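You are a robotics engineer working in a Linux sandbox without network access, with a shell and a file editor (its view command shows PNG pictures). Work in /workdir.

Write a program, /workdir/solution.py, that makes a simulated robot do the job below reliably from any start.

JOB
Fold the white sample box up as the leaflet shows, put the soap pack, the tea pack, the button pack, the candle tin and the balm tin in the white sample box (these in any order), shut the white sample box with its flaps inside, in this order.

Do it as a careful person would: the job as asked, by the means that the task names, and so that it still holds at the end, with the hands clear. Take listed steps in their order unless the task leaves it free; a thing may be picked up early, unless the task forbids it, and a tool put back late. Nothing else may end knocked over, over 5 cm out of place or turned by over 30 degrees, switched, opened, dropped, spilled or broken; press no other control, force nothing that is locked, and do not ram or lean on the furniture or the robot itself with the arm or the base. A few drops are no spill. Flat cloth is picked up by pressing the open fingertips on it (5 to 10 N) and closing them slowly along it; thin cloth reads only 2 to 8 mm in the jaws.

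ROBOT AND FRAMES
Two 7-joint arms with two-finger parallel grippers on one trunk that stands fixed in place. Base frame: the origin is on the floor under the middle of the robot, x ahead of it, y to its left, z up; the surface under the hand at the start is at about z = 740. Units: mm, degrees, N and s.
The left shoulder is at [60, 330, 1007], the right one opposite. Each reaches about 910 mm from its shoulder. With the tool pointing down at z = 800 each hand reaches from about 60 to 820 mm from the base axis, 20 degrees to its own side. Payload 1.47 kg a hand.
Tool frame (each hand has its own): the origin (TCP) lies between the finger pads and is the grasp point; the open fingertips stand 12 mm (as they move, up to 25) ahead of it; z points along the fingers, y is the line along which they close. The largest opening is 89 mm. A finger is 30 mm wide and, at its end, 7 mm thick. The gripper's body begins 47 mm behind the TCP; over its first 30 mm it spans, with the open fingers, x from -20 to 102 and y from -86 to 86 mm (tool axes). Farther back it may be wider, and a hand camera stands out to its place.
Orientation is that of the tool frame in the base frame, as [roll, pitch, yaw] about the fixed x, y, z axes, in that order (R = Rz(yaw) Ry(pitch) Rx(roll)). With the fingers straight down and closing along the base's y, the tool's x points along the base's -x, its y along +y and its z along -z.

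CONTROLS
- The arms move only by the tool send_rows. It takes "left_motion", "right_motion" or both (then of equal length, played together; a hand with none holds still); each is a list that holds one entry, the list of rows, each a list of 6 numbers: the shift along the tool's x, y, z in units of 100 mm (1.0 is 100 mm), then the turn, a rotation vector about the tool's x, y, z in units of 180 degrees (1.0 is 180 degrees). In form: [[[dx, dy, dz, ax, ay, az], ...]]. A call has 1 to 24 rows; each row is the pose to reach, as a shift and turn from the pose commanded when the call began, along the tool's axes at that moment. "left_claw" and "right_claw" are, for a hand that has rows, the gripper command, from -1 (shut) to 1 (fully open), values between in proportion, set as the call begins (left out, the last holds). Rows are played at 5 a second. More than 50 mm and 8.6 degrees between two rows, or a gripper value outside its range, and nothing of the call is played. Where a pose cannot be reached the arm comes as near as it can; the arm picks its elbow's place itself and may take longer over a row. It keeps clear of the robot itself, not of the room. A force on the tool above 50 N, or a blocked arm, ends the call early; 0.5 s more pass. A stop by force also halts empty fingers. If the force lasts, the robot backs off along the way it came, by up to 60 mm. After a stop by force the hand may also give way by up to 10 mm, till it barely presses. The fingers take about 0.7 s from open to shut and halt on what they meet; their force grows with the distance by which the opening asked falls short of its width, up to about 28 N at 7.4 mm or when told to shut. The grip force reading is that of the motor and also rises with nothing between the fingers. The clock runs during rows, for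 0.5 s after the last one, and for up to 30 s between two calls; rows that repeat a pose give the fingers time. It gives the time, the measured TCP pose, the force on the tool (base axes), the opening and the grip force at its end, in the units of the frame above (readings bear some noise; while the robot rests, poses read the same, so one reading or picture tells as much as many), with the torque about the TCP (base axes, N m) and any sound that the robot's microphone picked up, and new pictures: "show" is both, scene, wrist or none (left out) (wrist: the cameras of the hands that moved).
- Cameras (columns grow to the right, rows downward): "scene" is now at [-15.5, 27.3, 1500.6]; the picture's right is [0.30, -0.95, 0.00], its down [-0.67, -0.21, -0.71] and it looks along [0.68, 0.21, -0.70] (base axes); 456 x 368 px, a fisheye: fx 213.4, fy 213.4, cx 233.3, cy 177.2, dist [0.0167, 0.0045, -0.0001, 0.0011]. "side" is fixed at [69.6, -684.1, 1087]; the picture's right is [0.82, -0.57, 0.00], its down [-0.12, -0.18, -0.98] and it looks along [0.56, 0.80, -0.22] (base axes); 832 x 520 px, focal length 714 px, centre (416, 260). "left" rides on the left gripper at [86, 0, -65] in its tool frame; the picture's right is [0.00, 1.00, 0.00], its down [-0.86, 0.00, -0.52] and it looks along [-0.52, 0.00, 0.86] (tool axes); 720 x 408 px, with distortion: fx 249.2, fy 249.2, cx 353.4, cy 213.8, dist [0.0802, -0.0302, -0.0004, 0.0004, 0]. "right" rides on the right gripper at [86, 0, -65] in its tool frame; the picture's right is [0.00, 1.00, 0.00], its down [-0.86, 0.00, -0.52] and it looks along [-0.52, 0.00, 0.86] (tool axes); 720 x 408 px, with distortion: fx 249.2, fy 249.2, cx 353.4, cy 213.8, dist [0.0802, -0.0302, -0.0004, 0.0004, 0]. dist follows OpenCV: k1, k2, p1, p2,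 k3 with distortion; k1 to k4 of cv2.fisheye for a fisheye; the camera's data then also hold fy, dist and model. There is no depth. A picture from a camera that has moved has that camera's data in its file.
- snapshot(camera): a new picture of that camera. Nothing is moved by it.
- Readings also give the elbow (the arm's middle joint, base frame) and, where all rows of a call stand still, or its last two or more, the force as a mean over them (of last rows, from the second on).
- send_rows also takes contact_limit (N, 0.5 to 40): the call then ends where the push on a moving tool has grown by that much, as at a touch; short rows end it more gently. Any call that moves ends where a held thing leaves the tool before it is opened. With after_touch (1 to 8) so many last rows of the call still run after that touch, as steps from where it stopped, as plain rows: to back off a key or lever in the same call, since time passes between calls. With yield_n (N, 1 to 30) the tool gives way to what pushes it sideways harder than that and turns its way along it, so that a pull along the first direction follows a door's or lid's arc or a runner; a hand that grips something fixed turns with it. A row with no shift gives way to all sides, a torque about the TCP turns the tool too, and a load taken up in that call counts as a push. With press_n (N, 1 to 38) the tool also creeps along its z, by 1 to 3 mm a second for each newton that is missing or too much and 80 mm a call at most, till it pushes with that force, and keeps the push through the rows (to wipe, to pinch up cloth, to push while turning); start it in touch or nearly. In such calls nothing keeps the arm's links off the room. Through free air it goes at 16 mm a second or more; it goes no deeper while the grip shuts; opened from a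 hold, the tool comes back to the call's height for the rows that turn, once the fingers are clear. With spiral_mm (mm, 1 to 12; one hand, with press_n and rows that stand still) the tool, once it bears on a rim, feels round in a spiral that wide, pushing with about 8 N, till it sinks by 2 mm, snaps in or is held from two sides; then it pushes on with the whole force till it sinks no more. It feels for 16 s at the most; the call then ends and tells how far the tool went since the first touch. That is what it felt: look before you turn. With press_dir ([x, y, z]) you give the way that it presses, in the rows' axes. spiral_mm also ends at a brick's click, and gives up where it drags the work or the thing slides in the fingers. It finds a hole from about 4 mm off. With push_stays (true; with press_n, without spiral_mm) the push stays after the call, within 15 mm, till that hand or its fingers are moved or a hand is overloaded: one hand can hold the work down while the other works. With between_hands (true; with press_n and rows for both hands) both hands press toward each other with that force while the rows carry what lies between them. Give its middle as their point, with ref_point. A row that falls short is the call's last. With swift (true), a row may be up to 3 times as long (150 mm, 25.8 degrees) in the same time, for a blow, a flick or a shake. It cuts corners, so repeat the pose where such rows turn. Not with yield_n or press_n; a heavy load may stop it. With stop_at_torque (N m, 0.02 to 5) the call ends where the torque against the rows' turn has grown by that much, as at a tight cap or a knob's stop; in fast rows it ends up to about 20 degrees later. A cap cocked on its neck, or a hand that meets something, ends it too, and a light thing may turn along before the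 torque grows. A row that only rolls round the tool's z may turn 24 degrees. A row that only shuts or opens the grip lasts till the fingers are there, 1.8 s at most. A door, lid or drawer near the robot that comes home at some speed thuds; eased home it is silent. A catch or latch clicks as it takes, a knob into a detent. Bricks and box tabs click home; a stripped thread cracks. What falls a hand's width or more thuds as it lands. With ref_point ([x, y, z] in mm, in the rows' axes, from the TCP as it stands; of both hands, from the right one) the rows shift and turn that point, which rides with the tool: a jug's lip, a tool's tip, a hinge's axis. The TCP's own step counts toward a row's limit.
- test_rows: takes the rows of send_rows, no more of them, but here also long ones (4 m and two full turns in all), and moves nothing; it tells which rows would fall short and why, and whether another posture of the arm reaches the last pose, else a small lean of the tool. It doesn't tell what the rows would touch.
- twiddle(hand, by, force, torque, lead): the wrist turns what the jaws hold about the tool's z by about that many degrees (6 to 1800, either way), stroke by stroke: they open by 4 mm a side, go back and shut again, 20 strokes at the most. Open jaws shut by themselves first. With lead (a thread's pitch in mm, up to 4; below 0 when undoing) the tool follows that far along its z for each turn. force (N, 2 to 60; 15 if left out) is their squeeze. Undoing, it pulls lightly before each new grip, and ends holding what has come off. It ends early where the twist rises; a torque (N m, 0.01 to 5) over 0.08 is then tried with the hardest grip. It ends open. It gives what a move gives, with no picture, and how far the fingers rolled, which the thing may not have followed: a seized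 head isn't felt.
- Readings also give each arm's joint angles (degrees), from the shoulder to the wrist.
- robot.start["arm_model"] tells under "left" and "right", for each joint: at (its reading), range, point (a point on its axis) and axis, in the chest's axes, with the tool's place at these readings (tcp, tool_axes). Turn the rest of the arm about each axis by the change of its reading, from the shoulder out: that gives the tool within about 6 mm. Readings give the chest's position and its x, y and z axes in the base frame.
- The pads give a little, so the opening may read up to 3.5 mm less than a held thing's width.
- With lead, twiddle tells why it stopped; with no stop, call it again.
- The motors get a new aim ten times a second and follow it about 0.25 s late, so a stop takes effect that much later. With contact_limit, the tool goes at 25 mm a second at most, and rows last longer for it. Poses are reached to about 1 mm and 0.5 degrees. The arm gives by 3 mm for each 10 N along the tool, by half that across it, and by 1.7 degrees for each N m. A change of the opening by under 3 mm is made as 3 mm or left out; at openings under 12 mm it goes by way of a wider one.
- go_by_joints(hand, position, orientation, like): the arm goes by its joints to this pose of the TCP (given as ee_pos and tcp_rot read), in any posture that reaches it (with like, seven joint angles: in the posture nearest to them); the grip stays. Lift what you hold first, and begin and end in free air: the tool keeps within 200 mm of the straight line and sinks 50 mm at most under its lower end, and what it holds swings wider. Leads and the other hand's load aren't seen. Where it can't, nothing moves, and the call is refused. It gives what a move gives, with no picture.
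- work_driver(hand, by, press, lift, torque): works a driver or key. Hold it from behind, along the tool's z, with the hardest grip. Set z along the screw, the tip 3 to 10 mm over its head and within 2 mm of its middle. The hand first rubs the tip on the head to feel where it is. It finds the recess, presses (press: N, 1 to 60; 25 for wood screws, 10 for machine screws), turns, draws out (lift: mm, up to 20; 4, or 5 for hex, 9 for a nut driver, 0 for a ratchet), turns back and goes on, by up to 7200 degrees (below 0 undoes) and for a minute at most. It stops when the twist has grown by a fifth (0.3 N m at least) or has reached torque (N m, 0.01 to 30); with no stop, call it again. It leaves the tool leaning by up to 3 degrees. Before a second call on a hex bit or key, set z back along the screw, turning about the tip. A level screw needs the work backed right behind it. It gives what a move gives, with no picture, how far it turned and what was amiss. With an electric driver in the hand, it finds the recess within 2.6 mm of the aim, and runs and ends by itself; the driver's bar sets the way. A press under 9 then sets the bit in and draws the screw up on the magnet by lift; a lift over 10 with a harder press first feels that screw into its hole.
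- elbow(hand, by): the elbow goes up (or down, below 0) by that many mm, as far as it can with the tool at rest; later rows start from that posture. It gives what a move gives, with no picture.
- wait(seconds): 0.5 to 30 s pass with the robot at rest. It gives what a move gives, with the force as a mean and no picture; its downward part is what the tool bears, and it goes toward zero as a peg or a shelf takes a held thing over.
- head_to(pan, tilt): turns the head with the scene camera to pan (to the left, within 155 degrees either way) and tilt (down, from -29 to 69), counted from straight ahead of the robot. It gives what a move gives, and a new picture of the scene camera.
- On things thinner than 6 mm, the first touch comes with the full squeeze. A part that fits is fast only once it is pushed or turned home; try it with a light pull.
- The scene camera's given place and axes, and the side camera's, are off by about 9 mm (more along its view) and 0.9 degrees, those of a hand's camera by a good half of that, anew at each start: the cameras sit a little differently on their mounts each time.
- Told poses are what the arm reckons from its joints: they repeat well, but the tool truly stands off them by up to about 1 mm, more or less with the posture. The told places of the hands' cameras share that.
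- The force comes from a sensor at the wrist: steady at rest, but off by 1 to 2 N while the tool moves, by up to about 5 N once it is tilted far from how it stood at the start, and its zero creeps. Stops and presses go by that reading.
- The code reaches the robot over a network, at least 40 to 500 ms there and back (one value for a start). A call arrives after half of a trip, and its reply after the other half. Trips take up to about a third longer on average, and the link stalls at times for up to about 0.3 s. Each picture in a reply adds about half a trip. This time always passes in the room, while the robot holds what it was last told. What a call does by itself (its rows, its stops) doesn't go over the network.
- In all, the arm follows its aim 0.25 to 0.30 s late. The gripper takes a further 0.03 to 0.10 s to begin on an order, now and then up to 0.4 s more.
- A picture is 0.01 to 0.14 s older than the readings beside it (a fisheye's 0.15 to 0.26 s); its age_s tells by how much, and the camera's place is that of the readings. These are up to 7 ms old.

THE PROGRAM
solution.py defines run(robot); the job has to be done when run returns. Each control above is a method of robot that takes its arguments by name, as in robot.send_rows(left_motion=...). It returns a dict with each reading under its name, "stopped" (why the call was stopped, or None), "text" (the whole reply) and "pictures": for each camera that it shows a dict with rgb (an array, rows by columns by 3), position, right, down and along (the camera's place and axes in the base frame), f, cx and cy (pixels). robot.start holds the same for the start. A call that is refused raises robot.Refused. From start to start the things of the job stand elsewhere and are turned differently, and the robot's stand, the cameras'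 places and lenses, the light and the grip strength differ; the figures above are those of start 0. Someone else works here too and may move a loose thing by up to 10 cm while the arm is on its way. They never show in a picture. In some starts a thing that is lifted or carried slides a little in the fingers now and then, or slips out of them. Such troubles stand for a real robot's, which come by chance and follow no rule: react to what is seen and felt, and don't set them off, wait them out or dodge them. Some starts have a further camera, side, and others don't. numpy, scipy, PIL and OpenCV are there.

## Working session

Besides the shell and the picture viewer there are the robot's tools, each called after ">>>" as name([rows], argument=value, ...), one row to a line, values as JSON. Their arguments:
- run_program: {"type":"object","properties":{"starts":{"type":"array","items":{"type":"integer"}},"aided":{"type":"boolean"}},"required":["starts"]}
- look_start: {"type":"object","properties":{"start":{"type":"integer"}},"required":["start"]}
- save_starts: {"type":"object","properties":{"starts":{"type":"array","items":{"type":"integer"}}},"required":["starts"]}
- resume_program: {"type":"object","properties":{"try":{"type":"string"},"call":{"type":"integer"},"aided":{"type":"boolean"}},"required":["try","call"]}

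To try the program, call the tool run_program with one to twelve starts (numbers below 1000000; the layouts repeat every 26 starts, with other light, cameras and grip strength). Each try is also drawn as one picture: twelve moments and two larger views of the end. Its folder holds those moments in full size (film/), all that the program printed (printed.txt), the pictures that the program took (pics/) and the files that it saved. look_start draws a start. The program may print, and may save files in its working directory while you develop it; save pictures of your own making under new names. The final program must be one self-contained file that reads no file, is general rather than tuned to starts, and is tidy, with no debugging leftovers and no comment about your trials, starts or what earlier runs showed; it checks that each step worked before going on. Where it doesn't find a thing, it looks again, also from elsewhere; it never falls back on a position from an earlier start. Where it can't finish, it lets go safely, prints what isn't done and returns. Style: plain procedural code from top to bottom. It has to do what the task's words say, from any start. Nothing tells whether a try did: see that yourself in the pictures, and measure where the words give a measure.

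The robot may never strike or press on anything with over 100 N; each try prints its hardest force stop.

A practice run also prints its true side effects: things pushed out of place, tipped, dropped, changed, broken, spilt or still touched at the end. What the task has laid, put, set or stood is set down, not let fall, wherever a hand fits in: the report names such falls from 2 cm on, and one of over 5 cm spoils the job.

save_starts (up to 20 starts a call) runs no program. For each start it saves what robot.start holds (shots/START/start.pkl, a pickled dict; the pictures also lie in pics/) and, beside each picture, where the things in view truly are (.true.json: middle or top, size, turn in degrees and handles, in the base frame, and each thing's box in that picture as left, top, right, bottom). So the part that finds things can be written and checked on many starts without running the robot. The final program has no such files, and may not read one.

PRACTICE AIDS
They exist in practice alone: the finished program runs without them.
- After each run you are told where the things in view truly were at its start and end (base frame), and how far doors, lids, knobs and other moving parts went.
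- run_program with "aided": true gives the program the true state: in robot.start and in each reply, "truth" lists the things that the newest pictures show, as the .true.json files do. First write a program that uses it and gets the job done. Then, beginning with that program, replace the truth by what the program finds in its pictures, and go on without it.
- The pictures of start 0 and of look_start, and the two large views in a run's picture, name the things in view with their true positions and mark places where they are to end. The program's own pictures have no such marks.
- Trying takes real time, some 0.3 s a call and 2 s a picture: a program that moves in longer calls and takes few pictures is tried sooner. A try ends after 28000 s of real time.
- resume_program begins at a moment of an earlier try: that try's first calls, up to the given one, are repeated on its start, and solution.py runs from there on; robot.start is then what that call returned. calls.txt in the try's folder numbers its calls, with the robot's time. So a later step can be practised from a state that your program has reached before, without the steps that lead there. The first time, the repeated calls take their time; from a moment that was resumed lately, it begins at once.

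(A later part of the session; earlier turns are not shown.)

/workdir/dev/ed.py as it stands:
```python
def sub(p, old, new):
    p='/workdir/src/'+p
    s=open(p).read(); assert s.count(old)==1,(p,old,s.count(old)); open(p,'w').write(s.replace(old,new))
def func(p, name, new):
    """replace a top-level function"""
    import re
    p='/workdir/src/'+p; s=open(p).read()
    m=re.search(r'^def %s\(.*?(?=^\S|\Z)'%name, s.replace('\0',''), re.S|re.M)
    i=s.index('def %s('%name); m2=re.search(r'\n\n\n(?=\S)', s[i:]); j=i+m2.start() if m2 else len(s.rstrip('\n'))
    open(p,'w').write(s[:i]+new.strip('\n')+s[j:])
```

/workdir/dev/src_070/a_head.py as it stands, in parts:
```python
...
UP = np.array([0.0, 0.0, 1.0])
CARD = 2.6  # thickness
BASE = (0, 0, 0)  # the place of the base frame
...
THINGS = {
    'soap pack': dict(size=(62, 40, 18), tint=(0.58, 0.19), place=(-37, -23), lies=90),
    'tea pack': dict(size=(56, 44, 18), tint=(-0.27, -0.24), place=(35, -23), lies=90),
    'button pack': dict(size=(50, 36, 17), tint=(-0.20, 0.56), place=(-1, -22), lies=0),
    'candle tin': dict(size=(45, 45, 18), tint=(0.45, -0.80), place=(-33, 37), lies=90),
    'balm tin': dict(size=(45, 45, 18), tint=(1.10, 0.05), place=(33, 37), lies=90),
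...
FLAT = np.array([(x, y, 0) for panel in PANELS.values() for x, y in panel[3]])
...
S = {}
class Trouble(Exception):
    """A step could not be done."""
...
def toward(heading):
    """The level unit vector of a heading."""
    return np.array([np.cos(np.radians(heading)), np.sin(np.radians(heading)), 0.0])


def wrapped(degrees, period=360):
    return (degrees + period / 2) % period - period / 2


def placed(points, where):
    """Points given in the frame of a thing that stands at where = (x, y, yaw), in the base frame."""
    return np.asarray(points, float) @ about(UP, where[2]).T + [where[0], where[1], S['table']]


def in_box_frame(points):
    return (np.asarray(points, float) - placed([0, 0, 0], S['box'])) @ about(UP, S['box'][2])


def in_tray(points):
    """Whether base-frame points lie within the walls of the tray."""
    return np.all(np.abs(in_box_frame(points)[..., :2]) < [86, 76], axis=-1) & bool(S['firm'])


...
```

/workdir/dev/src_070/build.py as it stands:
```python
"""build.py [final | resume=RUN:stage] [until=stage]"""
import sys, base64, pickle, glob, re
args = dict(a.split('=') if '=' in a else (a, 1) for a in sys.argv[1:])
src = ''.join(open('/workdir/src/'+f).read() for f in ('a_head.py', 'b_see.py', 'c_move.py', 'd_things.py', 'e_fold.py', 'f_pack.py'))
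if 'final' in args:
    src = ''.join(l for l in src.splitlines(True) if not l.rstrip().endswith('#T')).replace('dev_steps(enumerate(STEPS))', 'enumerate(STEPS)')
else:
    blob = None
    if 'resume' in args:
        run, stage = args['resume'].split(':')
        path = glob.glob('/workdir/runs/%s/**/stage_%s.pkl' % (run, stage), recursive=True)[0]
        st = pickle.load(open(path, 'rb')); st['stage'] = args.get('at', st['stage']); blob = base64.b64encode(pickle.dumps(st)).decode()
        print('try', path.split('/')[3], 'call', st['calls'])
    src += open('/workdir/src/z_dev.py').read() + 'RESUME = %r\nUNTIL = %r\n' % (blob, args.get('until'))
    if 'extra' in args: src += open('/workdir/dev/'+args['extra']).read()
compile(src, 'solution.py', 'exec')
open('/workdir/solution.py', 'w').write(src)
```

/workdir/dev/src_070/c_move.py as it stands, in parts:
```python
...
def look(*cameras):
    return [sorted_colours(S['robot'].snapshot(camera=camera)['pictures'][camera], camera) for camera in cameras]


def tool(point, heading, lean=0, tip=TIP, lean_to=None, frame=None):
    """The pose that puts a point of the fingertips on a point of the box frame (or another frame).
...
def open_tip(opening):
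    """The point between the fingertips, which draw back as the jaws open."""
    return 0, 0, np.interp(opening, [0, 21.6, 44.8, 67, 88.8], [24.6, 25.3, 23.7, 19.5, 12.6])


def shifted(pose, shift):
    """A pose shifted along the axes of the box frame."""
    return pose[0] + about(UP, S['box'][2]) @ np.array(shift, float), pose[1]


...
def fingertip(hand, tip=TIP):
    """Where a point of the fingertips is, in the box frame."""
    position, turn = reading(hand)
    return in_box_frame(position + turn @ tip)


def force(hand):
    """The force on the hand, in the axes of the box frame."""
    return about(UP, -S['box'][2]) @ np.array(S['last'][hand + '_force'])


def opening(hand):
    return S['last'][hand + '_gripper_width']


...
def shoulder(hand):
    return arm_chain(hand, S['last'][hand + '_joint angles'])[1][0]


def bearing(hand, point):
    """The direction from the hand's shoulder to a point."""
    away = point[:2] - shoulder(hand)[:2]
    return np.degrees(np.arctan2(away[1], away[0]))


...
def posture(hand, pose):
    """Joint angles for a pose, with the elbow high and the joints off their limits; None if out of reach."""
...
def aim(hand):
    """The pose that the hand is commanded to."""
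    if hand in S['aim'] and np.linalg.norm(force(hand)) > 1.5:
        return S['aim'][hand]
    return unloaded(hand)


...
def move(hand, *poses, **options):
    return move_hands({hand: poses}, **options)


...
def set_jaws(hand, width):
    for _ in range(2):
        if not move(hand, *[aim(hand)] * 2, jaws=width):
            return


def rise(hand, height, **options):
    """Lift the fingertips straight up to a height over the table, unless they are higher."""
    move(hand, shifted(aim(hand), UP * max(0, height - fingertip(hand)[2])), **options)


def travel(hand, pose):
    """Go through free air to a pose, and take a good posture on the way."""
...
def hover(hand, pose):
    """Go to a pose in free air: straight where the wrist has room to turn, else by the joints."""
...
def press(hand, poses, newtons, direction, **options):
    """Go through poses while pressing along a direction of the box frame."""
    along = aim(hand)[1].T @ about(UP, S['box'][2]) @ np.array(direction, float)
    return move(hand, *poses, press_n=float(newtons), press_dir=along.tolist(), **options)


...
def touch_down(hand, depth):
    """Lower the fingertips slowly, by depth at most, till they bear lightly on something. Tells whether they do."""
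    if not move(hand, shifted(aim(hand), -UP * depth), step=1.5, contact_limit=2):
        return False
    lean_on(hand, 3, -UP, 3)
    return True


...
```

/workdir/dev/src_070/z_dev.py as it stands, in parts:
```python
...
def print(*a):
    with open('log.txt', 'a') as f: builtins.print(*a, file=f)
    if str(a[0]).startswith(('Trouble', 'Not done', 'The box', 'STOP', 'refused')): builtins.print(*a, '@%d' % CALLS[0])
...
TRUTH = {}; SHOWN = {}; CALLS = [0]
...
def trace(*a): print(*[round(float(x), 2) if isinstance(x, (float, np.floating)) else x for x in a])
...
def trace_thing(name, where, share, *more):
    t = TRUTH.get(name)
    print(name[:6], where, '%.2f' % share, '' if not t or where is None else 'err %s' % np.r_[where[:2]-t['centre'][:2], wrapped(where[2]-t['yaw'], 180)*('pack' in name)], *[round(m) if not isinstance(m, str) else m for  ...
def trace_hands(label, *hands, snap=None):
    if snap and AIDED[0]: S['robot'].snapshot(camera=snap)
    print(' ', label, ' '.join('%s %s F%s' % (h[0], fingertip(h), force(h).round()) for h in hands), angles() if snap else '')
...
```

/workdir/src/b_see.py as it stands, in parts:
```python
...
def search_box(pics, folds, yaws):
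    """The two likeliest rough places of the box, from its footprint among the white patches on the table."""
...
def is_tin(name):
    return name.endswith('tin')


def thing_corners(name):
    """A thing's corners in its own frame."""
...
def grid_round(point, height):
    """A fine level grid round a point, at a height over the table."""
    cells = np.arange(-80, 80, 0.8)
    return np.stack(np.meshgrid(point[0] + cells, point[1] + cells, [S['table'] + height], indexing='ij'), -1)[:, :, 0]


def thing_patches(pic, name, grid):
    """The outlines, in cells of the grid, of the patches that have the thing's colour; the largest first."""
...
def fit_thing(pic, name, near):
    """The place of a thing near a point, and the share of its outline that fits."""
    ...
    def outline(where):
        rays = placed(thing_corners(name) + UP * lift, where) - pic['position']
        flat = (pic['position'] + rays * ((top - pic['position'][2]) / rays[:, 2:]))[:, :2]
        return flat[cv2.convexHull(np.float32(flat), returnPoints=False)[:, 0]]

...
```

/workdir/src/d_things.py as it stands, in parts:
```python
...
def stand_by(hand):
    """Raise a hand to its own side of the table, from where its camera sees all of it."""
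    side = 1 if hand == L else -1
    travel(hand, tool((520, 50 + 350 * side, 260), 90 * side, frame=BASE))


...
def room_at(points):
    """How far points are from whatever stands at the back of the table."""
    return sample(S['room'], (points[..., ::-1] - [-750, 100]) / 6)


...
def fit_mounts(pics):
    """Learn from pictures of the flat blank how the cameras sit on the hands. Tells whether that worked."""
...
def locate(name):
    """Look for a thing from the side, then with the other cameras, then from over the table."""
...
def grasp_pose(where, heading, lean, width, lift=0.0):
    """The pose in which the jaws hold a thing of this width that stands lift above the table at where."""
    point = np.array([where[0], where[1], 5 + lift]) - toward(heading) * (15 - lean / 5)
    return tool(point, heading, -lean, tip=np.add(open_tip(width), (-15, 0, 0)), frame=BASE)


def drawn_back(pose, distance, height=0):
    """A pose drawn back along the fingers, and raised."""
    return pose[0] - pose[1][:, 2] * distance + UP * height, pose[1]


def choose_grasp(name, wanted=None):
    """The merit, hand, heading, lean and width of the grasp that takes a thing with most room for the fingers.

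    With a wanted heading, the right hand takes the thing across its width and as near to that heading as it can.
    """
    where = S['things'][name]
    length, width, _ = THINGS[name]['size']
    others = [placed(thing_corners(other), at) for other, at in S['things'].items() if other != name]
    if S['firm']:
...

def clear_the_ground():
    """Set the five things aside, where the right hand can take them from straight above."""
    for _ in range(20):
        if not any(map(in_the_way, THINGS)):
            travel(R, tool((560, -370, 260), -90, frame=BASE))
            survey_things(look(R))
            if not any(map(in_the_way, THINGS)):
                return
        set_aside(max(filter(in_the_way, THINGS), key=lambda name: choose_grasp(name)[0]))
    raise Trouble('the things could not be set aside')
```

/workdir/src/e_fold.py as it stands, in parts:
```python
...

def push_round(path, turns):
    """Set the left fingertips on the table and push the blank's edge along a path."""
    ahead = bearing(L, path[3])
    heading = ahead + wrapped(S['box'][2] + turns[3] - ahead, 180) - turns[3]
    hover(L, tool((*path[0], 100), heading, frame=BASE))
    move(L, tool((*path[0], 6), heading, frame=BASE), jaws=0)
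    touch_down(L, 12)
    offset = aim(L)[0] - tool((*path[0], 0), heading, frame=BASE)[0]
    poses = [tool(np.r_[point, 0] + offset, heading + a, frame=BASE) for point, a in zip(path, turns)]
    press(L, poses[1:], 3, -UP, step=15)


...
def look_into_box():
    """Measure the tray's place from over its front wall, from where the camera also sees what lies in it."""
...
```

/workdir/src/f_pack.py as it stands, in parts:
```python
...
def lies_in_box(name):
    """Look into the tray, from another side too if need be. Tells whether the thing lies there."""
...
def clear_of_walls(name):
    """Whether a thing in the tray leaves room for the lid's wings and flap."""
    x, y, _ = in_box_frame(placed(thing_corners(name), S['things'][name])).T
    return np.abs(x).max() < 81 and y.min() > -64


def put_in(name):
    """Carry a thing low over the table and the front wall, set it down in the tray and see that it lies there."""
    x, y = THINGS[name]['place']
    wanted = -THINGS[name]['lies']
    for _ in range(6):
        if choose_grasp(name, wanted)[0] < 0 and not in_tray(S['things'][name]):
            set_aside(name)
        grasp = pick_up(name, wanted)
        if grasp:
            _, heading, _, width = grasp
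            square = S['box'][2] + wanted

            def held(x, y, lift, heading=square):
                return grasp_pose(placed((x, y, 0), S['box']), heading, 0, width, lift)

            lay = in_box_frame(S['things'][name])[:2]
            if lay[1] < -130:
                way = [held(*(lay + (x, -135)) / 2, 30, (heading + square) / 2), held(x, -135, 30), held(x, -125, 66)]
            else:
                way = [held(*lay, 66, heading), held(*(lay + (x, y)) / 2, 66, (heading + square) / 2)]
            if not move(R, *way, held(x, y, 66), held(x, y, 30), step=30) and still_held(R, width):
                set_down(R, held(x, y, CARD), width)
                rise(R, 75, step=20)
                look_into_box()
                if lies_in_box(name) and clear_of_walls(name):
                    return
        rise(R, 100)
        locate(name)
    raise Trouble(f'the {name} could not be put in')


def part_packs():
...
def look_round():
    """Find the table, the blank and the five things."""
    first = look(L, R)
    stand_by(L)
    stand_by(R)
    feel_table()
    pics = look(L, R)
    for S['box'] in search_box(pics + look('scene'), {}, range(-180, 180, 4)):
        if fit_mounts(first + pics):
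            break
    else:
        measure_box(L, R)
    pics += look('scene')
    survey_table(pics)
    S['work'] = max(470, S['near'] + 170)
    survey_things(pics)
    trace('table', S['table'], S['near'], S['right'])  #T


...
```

```bash
cd /workdir/src; python3 - <<'E'
import sys; sys.path.insert(0,'../dev')
from ed import *
sub('f_pack.py', '''    for S['box'] in search_box(pics + look('scene'), {}, range(-180, 180, 4)):
        if fit_mounts(first + pics):
''', '''    for place in search_box(pics + look('scene'), {}, range(-180, 180, 4)):
        S['box'] = place
        if fit_mounts(first + pics):
''')
s=open('d_things.py').read()
i=s.index('def choose_grasp(')
s=s[:i]+'''def walls():
    """The outlines of the tray's walls, with a margin; none before they stand."""
    halves = ((77, -80), (95, -80), (95, 80), (77, 80)), ((-90, 62), (90, 62), (90, 85), (-90, 85))
    return [placed([(sign * x, sign * y, 0) for x, y in wall], S['box'])
            for sign in (1, -1) for wall in halves if S['firm']]


def obstacles(name):
    """The outlines of the tray's walls and of all things but one."""
    return walls() + [placed(thing_corners(other), at) for other, at in S['things'].items() if other != name]


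def clearance(points, outlines):
    """Each point's distance from the nearest of some outlines; below zero within one."""
    hulls = [cv2.convexHull(np.float32(outline[:, :2])) for outline in outlines]
    return np.array([min((-cv2.pointPolygonTest(hull, (float(x), float(y)), True) for hull in hulls), default=np.inf)
                     for x, y in points])


def choose_grasp(name, wanted=None):
    """The merit, hand, heading, lean and width of the grasp that takes a thing with most room for the fingers.

    With a wanted heading, the right hand takes the thing across its width and as near to that heading as it can.
    Without, the jaws may meet a far pack askew; they square it as they close.
    """
    where, outlines = S['things'][name], obstacles(name)
    length, width, _ = THINGS[name]['size']
    choices = []
    for hand in (R, L) if wanted is None else (R,):
        distance, ahead = np.linalg.norm(where[:2] - shoulder(hand)[:2]), bearing(hand, where)
        for turn in range(0, 360, 15 if is_tin(name) else 10 if wanted is None else 180):
            off, skew = wrapped(where[2] + turn - ahead), 0 if is_tin(name) else abs(wrapped(turn, 90))
            heading, across = ahead + off, length if abs(wrapped(turn, 180)) > 45 else width
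            fingers = [where[:2] + (toward(heading) * a + toward(heading + 90) * side * (across / 2 + b))[:2]
                       for a in (-15, 0, 15) for b in (10, 24) for side in (-1, 1)]
            room = clearance(fingers, outlines).min()
            awkward = abs(off if wanted is None else heading - wanted) / 10 + across - width + 60 * (hand == L)
            for lean in (0, 15, 30, 40, 50):
                gain = 275 * toward(lean)[1] * toward(off)[0] - 135 * (1 - toward(lean)[0]) + lean / 2
                if abs(off) <= (125 if lean == 0 else 60) and distance < 712 + gain and skew <= 20:
                    choices.append((6 * min(room, 10) - lean - awkward - 3 * skew, hand, heading, lean, across))
    for merit, hand, heading, lean, across in sorted(choices, reverse=True)[:30]:
        pose = grasp_pose(where[:2] + toward(bearing(hand, where))[:2] * 6, heading, lean, across)
        if posture(hand, drawn_back(pose, 80, 50)) is not None and posture(hand, pose) is not None:
            return merit, hand, heading, lean, across
    return -np.inf, None, 0, 0, 0


def hover_over(name, wanted):
    """Bring a hand over a thing and measure it from there. Gives the hand, heading, lean and width to take it with."""
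    for _ in range(3):
        _, hand, heading, lean, width = choose_grasp(name, wanted)
        if hand is None:
            raise Trouble(f'the {name} lies out of reach')
        was = S['things'][name]
        pose = grasp_pose(was, heading, lean, width)
        travel(hand, drawn_back(pose, 80, 50))
        move(hand, drawn_back(pose, 70), jaws=width + (14 if in_tray(was) else 25 + lean / 4))
        where, share = fit_thing(look(hand)[0], name, was)
        trace_thing(name, where, share, hand, heading, lean, width)  #T
        if share < 0.3:
            break
        S['things'][name] = where
        turned = 0 if is_tin(name) else wrapped(where[2] - was[2], 180)
        if np.linalg.norm(where[:2] - was[:2]) < 30 and abs(turned) < 25:
            return hand, heading + turned, lean, width
        if hand == L:
            stand_by(L)
    return None


def nudge(name):
    """Draw a thing toward open ground by its top, so that it falls flat if it leans or stands on edge."""
    x, y, _ = S['things'][name]
    travel(R, tool((x, y + 80, 140), -90, frame=BASE))
    set_jaws(R, 0)
    grid = grid_round((x, y), 25)
    for patch in thing_patches(look(R)[0], name, grid)[:1]:
        middle, sides, angle = cv2.minAreaRect(np.float32(grid[patch[:, 0, 1], patch[:, 0, 0], :2]))
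        middle, across = np.r_[middle, 0], angle + 90 * (sides[0] > sides[1])
        strokes = []
        for way in across + np.arange(0, 360, 45):
            for length in (25, 45):
                end = middle + toward(way) * length
                room = min(*clearance([end[:2]], obstacles(name)), end[0] - S['near'] - 30, end[1] - S['right'], 45)
                if in_tray(end) == in_tray(middle):
                    strokes.append((room + length / 10 + 8 * abs(toward(way - across)[0]), way, length))
        _, way, length = max(strokes)
        heading = wrapped(way + 115, 180) - 25
        for shift in range(0, 25, 5):
            start = middle + toward(way) * shift
            if clearance([(start + toward(heading) * a)[:2] for a in (-15, 0, 15)], walls()).min() > 3:
                break
        hover(R, tool(start + UP * 80, heading, frame=BASE))
        if touch_down(R, 72):
            trace('  nudge', middle, np.array(sides), way, length, shift, fingertip(R))  #T
            press(R, [(aim(R)[0] + toward(way) * length, aim(R)[1])], 3, -UP, step=5)
        rise(R, 90)
    locate(name)


def holds(hand, width):
    return abs(opening(hand) - width + 1) < 4


def pick_up(name, wanted=None):
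    """Take a thing in the jaws. Gives the hand, heading, lean and width of the grasp.

    Where that fails it gives None, after looking where the thing is, and nudging it if it lies as before.
    """
    grasp = hover_over(name, wanted)
    where = S['things'][name]
    if grasp:
        hand, heading, lean, width = grasp
        pose = grasp_pose(where, heading, lean, width, CARD * in_tray(where))
        move(hand, drawn_back(pose, 65))
        if not move(hand, pose, step=5, contact_limit=4):
            set_jaws(hand, 0)
            trace('held', opening(hand))  #T
            if holds(hand, width):
                return grasp
            set_jaws(hand, opening(hand) + 14)
        trace_hands('missed', hand)  #T
        rise(hand, 80)
    stand_by(L)
    locate(name)
    now = S['things'][name][:2]
    if np.linalg.norm(now - where[:2]) < 45 and np.linalg.norm(now - shoulder(R)[:2]) < 690:
        nudge(name)
    return None


def way_to(hand, name, goal):
    """The corner of a thing's way to a goal, and its lift on the way: low, if the way leads round all else."""
    start, outlines = S['things'][name][:2], obstacles(name)
    farthest = max(690, np.linalg.norm(start - shoulder(hand)[:2]))
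    corners = [(start + goal) / 2 + (x, y) for x in range(-160, 161, 32) for y in range(-160, 161, 32)]
    for corner in sorted(corners, key=lambda at: np.linalg.norm(at - start) ** 2 + np.linalg.norm(at - goal) ** 2):
        if (330 < np.linalg.norm(corner - shoulder(hand)[:2]) < farthest and room_at(corner[None])[0] > 100
                and corner[0] > S['near'] + 70 and corner[1] > S['right'] + 50):
            points = np.vstack([np.linspace(start, corner, 15), np.linspace(corner, goal, 15)])
            room = clearance(points, outlines)
            if np.all(room >= np.minimum(42, room[0] - 1 + np.linalg.norm(points - start, axis=1) / 4)):
                return corner, 8
    return (start + goal) / 2, 30 if clearance(np.linspace(start, goal, 20), walls()).min() > 25 else 66


def carry(name, grasp, goal, heading):
    """Carry a thing over the table to a goal, and turn the hand to a heading. Tells whether it is still held."""
    hand, first, lean, width = grasp
    corner, lift = way_to(hand, name, goal)
    trace('  way', corner, goal, lift)  #T
    way = zip((S['things'][name], corner, goal), np.linspace(first, heading, 3))
    return not move(hand, *[grasp_pose(*at, lean, width, lift) for at in way], step=30) and holds(hand, width)


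def set_down(hand):
    """Lower what the hand holds till it stands, and let go. Gives the fingertips' height then."""
    height = np.inf
    for limit in (2, 3, 3):
        if opening(hand) < 12:
            break
        move(hand, shifted(aim(hand), -UP * (fingertip(hand, open_tip(opening(hand)))[2] + 3)), contact_limit=limit)
        was, height = height, fingertip(hand, open_tip(opening(hand)))[2]
        if height < 9 or was - height < 2:
            break
    trace('  set down', height, force(hand))  #T
    set_jaws(hand, opening(hand) + 8)
    return height


def free_spot(hand, name):
    """A place for a thing, clear of the others, off the ground that folding and packing need, near the right arm."""
    xs, ys = ((400, 500, 600, 690), (-300, -400)) if hand == R else ((560, 640), (-110, -30, 50))
    others = [at[:2] for other, at in S['things'].items() if other != name]
    spots = [np.array([x + dx, max(y, S['right'] + 55)]) for x in xs for y in ys for dx in (0, -30)]

    def merit(spot):
        room = min(np.linalg.norm(spot - other) for other in others)
        return 10 * min(room, 60 + clearance([spot], [placed(FLAT, S['box'])])[0], 98) + spot[0] / 10 - spot[1] / 3

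    return max(spots, key=merit)


def in_the_way(name):
    """Whether a thing lies on the ground that folding needs, or where the right hand cannot take it from above."""
    where = S['things'][name]
    return where[1] > -270 or not 300 < np.linalg.norm(where[:2] - shoulder(R)[:2]) < 690


def set_aside(name):
    """Try to move a thing to a free spot. Where that fails, look where it lies now."""
    grasp = pick_up(name)
    if grasp:
        hand, heading, _, _ = grasp
        was, spot = S['things'][name], free_spot(hand, name)
        swing = bearing(hand, spot) - bearing(hand, was)
        arrived = carry(name, grasp, spot, heading + swing)
        on_table = set_down(hand) < 20
        rise(hand, 80)
        S['things'][name] = np.array([spot[0], spot[1], was[2] + swing])
        if hand == L:
            stand_by(L)
        if not (arrived and on_table):
            locate(name)


'''+s[s.index('def clear_the_ground('):]
open('d_things.py','w').write(s)
func('f_pack.py','put_in','''
def put_in(name):
    """Carry a thing up to the front wall and over it, set it down in the tray and see that it lies there."""
    x, y = THINGS[name]['place']
    wanted = -THINGS[name]['lies']
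    for _ in range(8):
        if choose_grasp(name, wanted)[0] < 0 and not in_tray(S['things'][name]):
            set_aside(name)
        grasp = pick_up(name, wanted)
        if grasp:
            _, heading, _, width = grasp
            square, lay = S['box'][2] + wanted, S['things'][name]

            def held(y, lift):
                return grasp_pose(placed((x, y, 0), S['box']), square, 0, width, lift)

            if in_tray(lay):
                way = [grasp_pose(lay, heading, 0, width, 30), held(y, 30)]
            elif carry(name, grasp, placed((x, -135, 0), S['box'])[:2], square):
                way = [held(-125, 66), held(y, 66), held(y, 30)]
            else:
                way = []
            arrived = way and not move(R, *way, step=30) and opening(R) > 12
            set_down(R)
            rise(R, 75, step=20)
            look_into_box()
            if arrived and lies_in_box(name) and clear_of_walls(name):
                return
            locate(name)
    raise Trouble(f'the {name} could not be put in')
''')
E
grep -n "set_down\|still_held" *.py
```

```text
d_things.py:281:def set_down(hand):
d_things.py:323:        on_table = set_down(hand) < 20
f_pack.py:44:            set_down(R)
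```

```bash
cd /workdir/src; python3 - <<'E'
import sys; sys.path.insert(0,'../dev')
from ed import *
func('d_things.py','set_down','''
def set_down(hand):
    """Lower what the hand holds, if anything, till it stands, and let go. Gives the fingertips' height then."""
    toe = np.add(open_tip(opening(hand)), (-15, 0, 0))
    for limit in (2, 3, 3):
        height = fingertip(hand, toe)[2]
        if opening(hand) > 12:
            move(hand, shifted(aim(hand), -UP * (height + 2)), contact_limit=limit)
        if not 10 < fingertip(hand, toe)[2] < height - 2:
            break
    trace('  set down', fingertip(hand, toe)[2], force(hand))  #T
    set_jaws(hand, opening(hand) + 8)
    return fingertip(hand, toe)[2]
''')
sub('d_things.py','''        on_table = set_down(hand) < 20
''','''        stacked = set_down(hand) > 16
''')
sub('d_things.py','''        if not (arrived and on_table):
            locate(name)
''','''        if not arrived:
            locate(name)
        elif stacked:
            nudge(name)
''')
sub('e_fold.py','''    """Set the left fingertips on the table and push the blank's edge along a path."""''','''    """Set the left fingertips on the table and push the blank's edge along a path. Tells whether they got there."""''')
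sub('e_fold.py','''    press(L, poses[1:], 3, -UP, step=15)''','''    return not press(L, poses[1:], 3, -UP, step=10, contact_limit=15)''')
sub('e_fold.py','''    else:
        push_round(path, turns)
        S['box'] = end
''','''    elif push_round(path, turns):
        S['box'] = end
''')
E
cat > ../dev/x_drop.py <<'E'
SCEN = {
 'a': {'soap pack': [(-37,-86,66,-90,0), (-37,-62,66,-90,0)], 'tea pack': [('balm tin',25,30,-90,0), (20,-64,66,-90,0)], 'button pack': [(-22,-23,66,0,0)],
       'candle tin': [(-33,-30,66,-90,0), (-33,-84,66,-90,0)], 'balm tin': [(60,-170,30,-90,70)]},
 'b': {'soap pack': [(-37,-80,66,-90,0), (0,-170,30,0,65)], 'tea pack': [(35,-70,66,-90,0), (-10,-23,66,-90,0)], 'button pack': [(0,-80,66,0,0), (0,-64,66,0,0)],
       'candle tin': [('balm tin',15,30,-90,0), (-33,-64,66,-90,0)], 'balm tin': [(33,0,66,-90,0), (33,-79,66,-90,0)]},
}
DROPS = SCEN[WHICH]
_carry = carry
def carry(name, grasp, goal, heading):
    if DROPS.get(name) and S['firm'] and abs(in_box_frame([*goal, 0])[1] + 135) < 1:
        x, y, lift, turn, tilt = DROPS[name].pop(0)
        at = placed((y, 0, 0), S['things'][x]) if isinstance(x, str) else placed((x, y, 0), S['box'])
        hand, first, lean, width = grasp
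        move(hand, grasp_pose(S['things'][name], first, 0, width, 70), grasp_pose(at, (turn+first)/2, 0, width, 70), grasp_pose(at, turn, tilt, width, 70), grasp_pose(at, turn, tilt, width, lift))
        set_jaws(hand, width + 16); rise(hand, 110); set_jaws(hand, 0)
        look(R); t = TRUTH.get(name)
        print('DROP', name, x, y, '->', t and in_box_frame(t['centre']), '@%d' % CALLS[0])
        return False
    return _carry(name, grasp, goal, heading)
E
(echo "WHICH='a'"; cat ../dev/x_drop.py) > ../dev/x_dropa.py; (echo "WHICH='b'"; cat ../dev/x_drop.py) > ../dev/x_dropb.py
python3 build.py until=calibrate
```

```text
(no output)
```

>>> run_program(starts=[45,44,21,24], aided=true)

```text
start 45: the program ran to its end; ended at 256 s after 132 calls; force stops 0; side effects: none; picture: runs/075_start45/film.png
truly, at the start (base frame, mm): white sample box middle [512.0, 206.0, 741.0], turned 79.0 degrees; soap pack middle [614.0, -21.0, 749.0], turned 106.0 degrees; white sample box inside top [510.0, 206.0, 743.0], turned 79.0 degrees; tea pack middle [721.0, -146.0, 749.0], turned -15.0 degrees; button pack middle [856.0, -34.0, 748.0], turned -15.0 degrees; candle tin middle [710.0, 9.0, 749.0], turned -138.0 degrees; balm tin middle [511.0, -23.0, 749.0], turned -115.0 degrees; white sample box back wall middle [410.0, 226.0, 741.0], turned to -0.0 degrees (shut 90.0, open 0.0); white sample box left back ear middle [389.0, 115.0, 741.0], turned to 0.0 degrees (shut 90.0, open 0.0); white sample box lid middle [314.0, 245.0, 741.0], turned to -0.0 degrees (shut 90.0, open 0.0); white sample box left side middle [490.0, 95.0, 741.0], turned to -0.0 degrees (shut 90.0, open 0.0); white sample box left lid wing middle [291.0, 146.0,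 741.0], turned to 0.0 degrees (shut 90.0, open 0.0); white sample box right back ear middle [433.0, 337.0, 741.0], turned to 0.0 degrees (shut 90.0, open 0.0); white sample box right side middle [534.0, 317.0, 741.0], turned to -0.0 degrees (shut 90.0, open 0.0); white sample box right lid wing middle [331.0, 346.0, 741.0], turned to 0.0 degrees (shut 90.0, open 0.0); white sample box front wall middle [613.0, 186.0, 741.0], turned to -0.0 degrees (shut 90.0, open 0.0)
truly, at the end (base frame, mm): white sample box middle [476.0, 26.0, 741.0], turned -1.0 degrees; soap pack middle [472.0, -402.0, 749.0], turned 69.0 degrees; white sample box inside top [476.0, 28.0, 743.0], turned -1.0 degrees; tea pack middle [566.0, -398.0, 749.0], turned -38.0 degrees; button pack middle [689.0, -299.0, 748.0], turned -33.0 degrees; candle tin middle [366.0, -399.0, 749.0], turned -179.0 degrees; balm tin middle [688.0, -399.0, 749.0], turned -156.0 degrees; white sample box lid flap middle [482.0, 320.0, 741.0], turned to 0.0 degrees (shut 90.0, open 0.0); white sample box inner wall middle [473.0, -137.0, 742.0], turned to 0.0 degrees (shut 90.0, open 0.0); white sample box lid middle [480.0, 227.0, 742.0], turned to -0.1 degrees (shut 90.0, open 0.0); white sample box right lid wing middle [582.0, 228.0, 742.0], turned to 0.0 degrees (shut 90.0, open 0.0); white sample box wall top middle [473.0, -107.0, 742.0], turned to -0.0 degrees (shut 90.0, open 0.0); white sample box left lid wing middle [378.0, 232.0, 742.0], turned to 0.0 degrees (shut 90.0, open 0.0); white sample box front wall middle [474.0, -77.0, 742.0], turned to 0.1 degrees (shut 90.0, open 0.0); white sample box right front ear middle [587.0, -79.0, 742.0], turned to -0.0 degrees (shut 90.0, open 0.0); white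 sample box back wall middle [478.0, 129.0, 742.0], turned to 0.0 degrees (shut 90.0, open 0.0)
truly, parts that move: white sample box back wall turns from 90 (shut) to 0 (open) degrees: -0 at the start, -0 to 0.1 on the way, 0 at the end; white sample box left back ear turns from 90 (shut) to 0 (open) degrees: 0 at the start, 0 to 0.2 on the way, 0.2 at the end; white sample box lid turns from 90 (shut) to 0 (open) degrees: -0 at the start, -0.1 to -0 on the way, -0.1 at the end; white sample box left side turns from 90 (shut) to 0 (open) degrees: -0 at the start, -0 to 0.2 on the way, 0.2 at the end; white sample box left lid wing turns from 90 (shut) to 0 (open) degrees: 0 at the start, 0 to 0 on the way, 0 at the end; white sample box right back ear turns from 90 (shut) to 0 (open) degrees: 0 at the start, 0 to 0.2 on the way, 0.2 at the end; white sample box right side turns from 90 (shut) to 0 (open) degrees: -0 at the start, -0 to 0.2 on the way, 0.2 at the end; white sample box right lid wing turns from 90 (shut) to 0 (open) degrees: 0 at the start, 0 to 0 on the way, 0 at the end
The box is folded, packed and shut. @132

start 44: the program ran to its end; ended at 210 s after 111 calls; force stops 0; side effects: none; picture: runs/075_start44/film.png
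truly, at the start (base frame, mm): white sample box middle [491.0, 38.0, 741.0], turned -40.0 degrees; soap pack middle [433.0, -183.0, 749.0], turned -141.0 degrees; white sample box inside top [492.0, 39.0, 743.0], turned -40.0 degrees; tea pack middle [479.0, -310.0, 749.0], turned -139.0 degrees; button pack middle [763.0, -80.0, 748.0], turned -161.0 degrees; candle tin middle [593.0, -217.0, 749.0], turned 36.0 degrees; balm tin middle [681.0, -173.0, 749.0], turned 55.0 degrees; white sample box left side middle [404.0, 111.0, 741.0], turned to -0.0 degrees (shut 90.0, open 0.0); white sample box left back ear middle [470.0, 189.0, 741.0], turned to 0.0 degrees (shut 90.0, open 0.0); white sample box back wall middle [557.0, 117.0, 741.0], turned to -0.0 degrees (shut 90.0, open 0.0); white sample box left front ear middle [338.0, 32.0, 741.0], turned to -0.0 degrees (shut 90.0, open 0.0); white sample box front wall middle [424.0, -41.0, 741.0], turned to -0.0 degrees (shut 90.0, open 0.0); white sample box wall top middle [405.0, -64.0, 741.0], turned to -0.0 degrees (shut 90.0, open 0.0); white sample box right side middle [577.0, -35.0, 741.0], turned to -0.0 degrees (shut 90.0, open 0.0); white sample box left lid wing middle [544.0, 260.0, 741.0], turned to 0.0 degrees (shut 90.0, open 0.0); white sample box lid middle [620.0, 192.0, 741.0], turned to 0.0 degrees (shut 90.0, open 0.0)
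truly, at the end (base frame, mm): white sample box middle [485.0, 21.0, 742.0], turned -1.0 degrees; soap pack middle [399.0, -400.0, 749.0], turned -174.0 degrees; white sample box inside top [485.0, 22.0, 743.0], turned -1.0 degrees; tea pack middle [479.0, -310.0, 749.0], turned -139.0 degrees; button pack middle [689.0, -300.0, 748.0], turned -179.0 degrees; candle tin middle [688.0, -401.0, 749.0], turned 18.0 degrees; balm tin middle [567.0, -399.0, 749.0], turned 33.0 degrees; white sample box lid flap middle [491.0, 315.0, 741.0], turned to 0.0 degrees (shut 90.0, open 0.0); white sample box inner wall middle [482.0, -142.0, 741.0], turned to 0.0 degrees (shut 90.0, open 0.0); white sample box lid middle [489.0, 222.0, 741.0], turned to -0.0 degrees (shut 90.0, open 0.0); white sample box right lid wing middle [591.0, 223.0, 742.0], turned to 0.0 degrees (shut 90.0, open 0.0); white sample box wall top middle [482.0, -112.0, 741.0], turned to -0.0 degrees (shut 90.0, open 0.0); white sample box left lid wing middle [387.0, 227.0, 742.0], turned to 0.0 degrees (shut 90.0, open 0.0); white sample box front wall middle [483.0, -83.0, 742.0], turned to -0.0 degrees (shut 90.0, open 0.0); white sample box right front ear middle [596.0, -84.0, 742.0], turned to 0.1 degrees (shut 90.0, open 0.0); white sample box left front ear middle [370.0, -79.0, 742.0], turned to 0.0 degrees (shut 90.0, open 0.0)
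truly, parts that move: white sample box left side turns from 90 (shut) to 0 (open) degrees: -0 at the start, -0 to 0.1 on the way, 0.1 at the end; white sample box left back ear turns from 90 (shut) to 0 (open) degrees: 0 at the start, 0 to 0.1 on the way, 0.1 at the end; white sample box back wall turns from 90 (shut) to 0 (open) degrees: -0 at the start, -0 to 0.1 on the way, 0 at the end; white sample box left front ear turns from 90 (shut) to 0 (open) degrees: -0 at the start, -0 to -0 on the way, 0 at the end; white sample box front wall turns from 90 (shut) to 0 (open) degrees: -0 at the start, -0 to -0 on the way, -0 at the end; white sample box wall top turns from 90 (shut) to 0 (open) degrees: -0 at the start, -0 to -0 on the way, -0 at the end; white sample box right side turns from 90 (shut) to 0 (open) degrees: -0 at the start, -0 to 0.2 on the way, 0.2 at the end; white sample box left lid wing turns from 90 (shut) to 0 (open) degrees: 0 at the start, 0 to 0 on the way, 0 at the end
The box is folded, packed and shut. @111

start 21: the program ran to its end; ended at 198 s after 112 calls; force stops 0; side effects: none; picture: runs/075_start21/film.png
truly, at the start (base frame, mm): white sample box middle [454.0, 133.0, 741.0], turned 20.0 degrees; soap pack middle [844.0, -119.0, 749.0], turned -5.0 degrees; white sample box inside top [453.0, 135.0, 743.0], turned 20.0 degrees; tea pack middle [633.0, -15.0, 749.0], turned -52.0 degrees; button pack middle [807.0, 49.0, 748.0], turned 71.0 degrees; candle tin middle [589.0, -104.0, 749.0], turned 157.0 degrees; balm tin middle [720.0, 42.0, 749.0], turned -170.0 degrees; white sample box inner wall middle [510.0, -19.0, 741.0], turned to -0.0 degrees (shut 90.0, open 0.0); white sample box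 left front ear middle [384.0, -2.0, 741.0], turned to -0.0 degrees (shut 90.0, open 0.0); white sample box back wall middle [418.0, 230.0, 741.0], turned to -0.0 degrees (shut 90.0, open 0.0); white sample box wall top middle [500.0, 9.0, 741.0], turned to -0.0 degrees (shut 90.0, open 0.0); white sample box front wall middle [490.0, 37.0, 741.0], turned to -0.0 degrees (shut 90.0, open 0.0); white sample box left back ear middle [312.0, 190.0, 741.0], turned to 0.0 degrees (shut 90.0, open 0.0); white sample box left side middle [348.0, 94.0, 741.0], turned to -0.0 degrees (shut 90.0, open 0.0); white sample box right back ear middle [524.0, 269.0, 741.0], turned to 0.0 degrees (shut 90.0, open 0.0); white sample box right side middle [560.0, 173.0, 741.0], turned to -0.0 degrees (shut 90.0, open 0.0)
truly, at the end (base frame, mm): white sample box middle [480.0, 28.0, 741.0], turned 2.0 degrees; soap pack middle [369.0, -398.0, 749.0], turned -32.0 degrees; white sample box inside top [480.0, 30.0, 743.0], turned 2.0 degrees; tea pack middle [569.0, -397.0, 749.0], turned -88.0 degrees; button pack middle [691.0, -299.0, 748.0], turned 47.0 degrees; candle tin middle [690.0, -399.0, 749.0], turned 127.0 degrees; balm tin middle [469.0, -399.0, 749.0], turned 151.0 degrees; white sample box lid flap middle [471.0, 322.0, 742.0], turned to 0.0 degrees (shut 90.0, open 0.0); white sample box inner wall middle [485.0, -135.0, 742.0], turned to 0.0 degrees (shut 90.0, open 0.0); white sample box right lid wing middle [576.0, 235.0, 742.0], turned to 0.0 degrees (shut 90.0, open 0.0); white sample box lid middle [474.0, 229.0, 742.0], turned to -0.0 degrees (shut 90.0, open 0.0); white sample box wall top middle [484.0, -105.0, 742.0], turned to 0.0 degrees (shut 90.0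, open 0.0); white sample box left lid wing middle [372.0, 229.0, 742.0], turned to 0.0 degrees (shut 90.0, open 0.0); white sample box front wall middle [483.0, -75.0, 742.0], turned to 0.1 degrees (shut 90.0, open 0.0); white sample box right front ear middle [596.0, -71.0, 742.0], turned to 0.2 degrees (shut 90.0, open 0.0); white sample box left front ear middle [370.0, -78.0, 742.0], turned to 0.2 degrees (shut 90.0, open 0.0)
truly, parts that move: white sample box inner wall turns from 90 (shut) to 0 (open) degrees: -0 at the start, -0 to -0 on the way, 0 at the end; white sample box left front ear turns from 90 (shut) to 0 (open) degrees: -0 at the start, -0 to 0.2 on the way, 0.2 at the end; white sample box back wall turns from 90 (shut) to 0 (open) degrees: -0 at the start, -0 to -0 on the way, 0 at the end; white sample box wall top turns from 90 (shut) to 0 (open) degrees: -0 at the start, -0 to -0 on the way, 0 at the end; white sample box front wall turns from 90 (shut) to 0 (open) degrees: -0 at the start, -0 to 0.1 on the way, 0.1 at the end; white sample box left back ear turns from 90 (shut) to 0 (open) degrees: 0 at the start, 0 to 0.2 on the way, 0.2 at the end; white sample box left side turns from 90 (shut) to 0 (open) degrees: -0 at the start, -0 to 0.3 on the way, 0.3 at the end; white sample box right back ear turns from 90 (shut) to 0 (open) degrees: 0 at the start, 0 to 0.2 on the way, 0.2 at the end
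The box is folded, packed and shut. @112

start 24: the program ran to its end; ended at 298 s after 148 calls; force stops 0; side effects: none; picture: runs/075_start24/film.png
truly, at the start (base frame, mm): white sample box middle [506.0, 137.0, 741.0], turned 87.0 degrees; soap pack middle [679.0, -45.0, 749.0], turned 53.0 degrees; white sample box inside top [504.0, 138.0, 743.0], turned 87.0 degrees; tea pack middle [696.0, -135.0, 749.0], turned 176.0 degrees; button pack middle [558.0, -48.0, 748.0], turned 172.0 degrees; candle tin middle [718.0, -206.0, 749.0], turned 18.0 degrees; balm tin middle [768.0, 165.0, 749.0], turned -88.0 degrees; white sample box back wall middle [403.0, 143.0, 741.0], turned to -0.0 degrees (shut 90.0, open 0.0); white sample box right back ear middle [410.0, 256.0, 741.0], turned to 0.0 degrees (shut 90.0, open 0.0); white sample box right side middle [512.0, 250.0, 741.0], turned to -0.0 degrees (shut 90.0, open 0.0); white sample box lid middle [305.0, 149.0, 741.0], turned to -0.0 degrees (shut 90.0, open 0.0); white sample box right lid wing middle [307.0, 251.0, 741.0], turned to 0.0 degrees (shut 90.0, open 0.0); white sample box left back ear middle [397.0, 30.0, 741.0], turned to 0.0 degrees (shut 90.0, open 0.0); white sample box left side middle [500.0, 24.0, 741.0], turned to -0.0 degrees (shut 90.0, open 0.0); white sample box left lid wing middle [296.0, 47.0, 741.0], turned to 0.0 degrees (shut 90.0, open 0.0); white sample box front wall middle [609.0, 132.0, 741.0], turned to -0.0 degrees (shut 90.0, open 0.0)
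truly, at the end (base frame, mm): white sample box middle [482.0, 23.0, 741.0], turned -2.0 degrees; soap pack middle [686.0, -400.0, 749.0], turned 22.0 degrees; white sample box inside top [482.0, 24.0, 743.0], turned -2.0 degrees; tea pack middle [367.0, -397.0, 749.0], turned 146.0 degrees; button pack middle [568.0, -396.0, 748.0], turned 134.0 degrees; candle tin middle [467.0, -403.0, 749.0], turned -3.0 degrees; balm tin middle [687.0, -299.0, 749.0], turned -120.0 degrees; white sample box lid flap middle [490.0, 317.0, 742.0], turned to -0.0 degrees (shut 90.0, open 0.0); white sample box inner wall middle [477.0, -140.0, 742.0], turned to 0.0 degrees (shut 90.0, open 0.0); white sample box lid middle [487.0, 224.0, 742.0], turned to -0.0 degrees (shut 90.0, open 0.0); white sample box right lid wing middle [590.0, 224.0, 742.0], turned to 0.0 degrees (shut 90.0, open 0.0); white sample box wall top middle [478.0, -110.0, 742.0], turned to -0.0 degrees (shut 90.0, open 0.0); white sample box left lid wing middle [385.0, 230.0, 742.0], turned to 0.0 degrees (shut 90.0, open 0.0); white sample box front wall middle [479.0, -81.0, 742.0], turned to 0.0 degrees (shut 90.0, open 0.0); white sample box right front ear middle [592.0, -83.0, 742.0], turned to 0.0 degrees (shut 90.0, open 0.0); white sample box left front ear middle [366.0, -77.0, 742.0], turned to 0.0 degrees (shut 90.0, open 0.0)
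truly, parts that move: white sample box back wall turns from 90 (shut) to 0 (open) degrees: -0 at the start, -0 to 0.1 on the way, 0 at the end; white sample box right back ear turns from 90 (shut) to 0 (open) degrees: 0 at the start, 0 to 0.2 on the way, 0.2 at the end; white sample box right side turns from 90 (shut) to 0 (open) degrees: -0 at the start, -0 to 0.2 on the way, 0.2 at the end; white sample box lid turns from 90 (shut) to 0 (open) degrees: -0 at the start, -0 to -0 on the way, -0 at the end; white sample box right lid wing turns from 90 (shut) to 0 (open) degrees: 0 at the start, 0 to 0 on the way, 0 at the end; white sample box left back ear turns from 90 (shut) to 0 (open) degrees: 0 at the start, 0 to 0.2 on the way, 0.2 at the end; white sample box left side turns from 90 (shut) to 0 (open) degrees: -0 at the start, -0 to 0.2 on the way, 0.2 at the end; white sample box left lid wing turns from 90 (shut) to 0 (open) degrees: 0 at the start, 0 to 0 on the way, 0 at the end
The box is folded, packed and shut. @148
```

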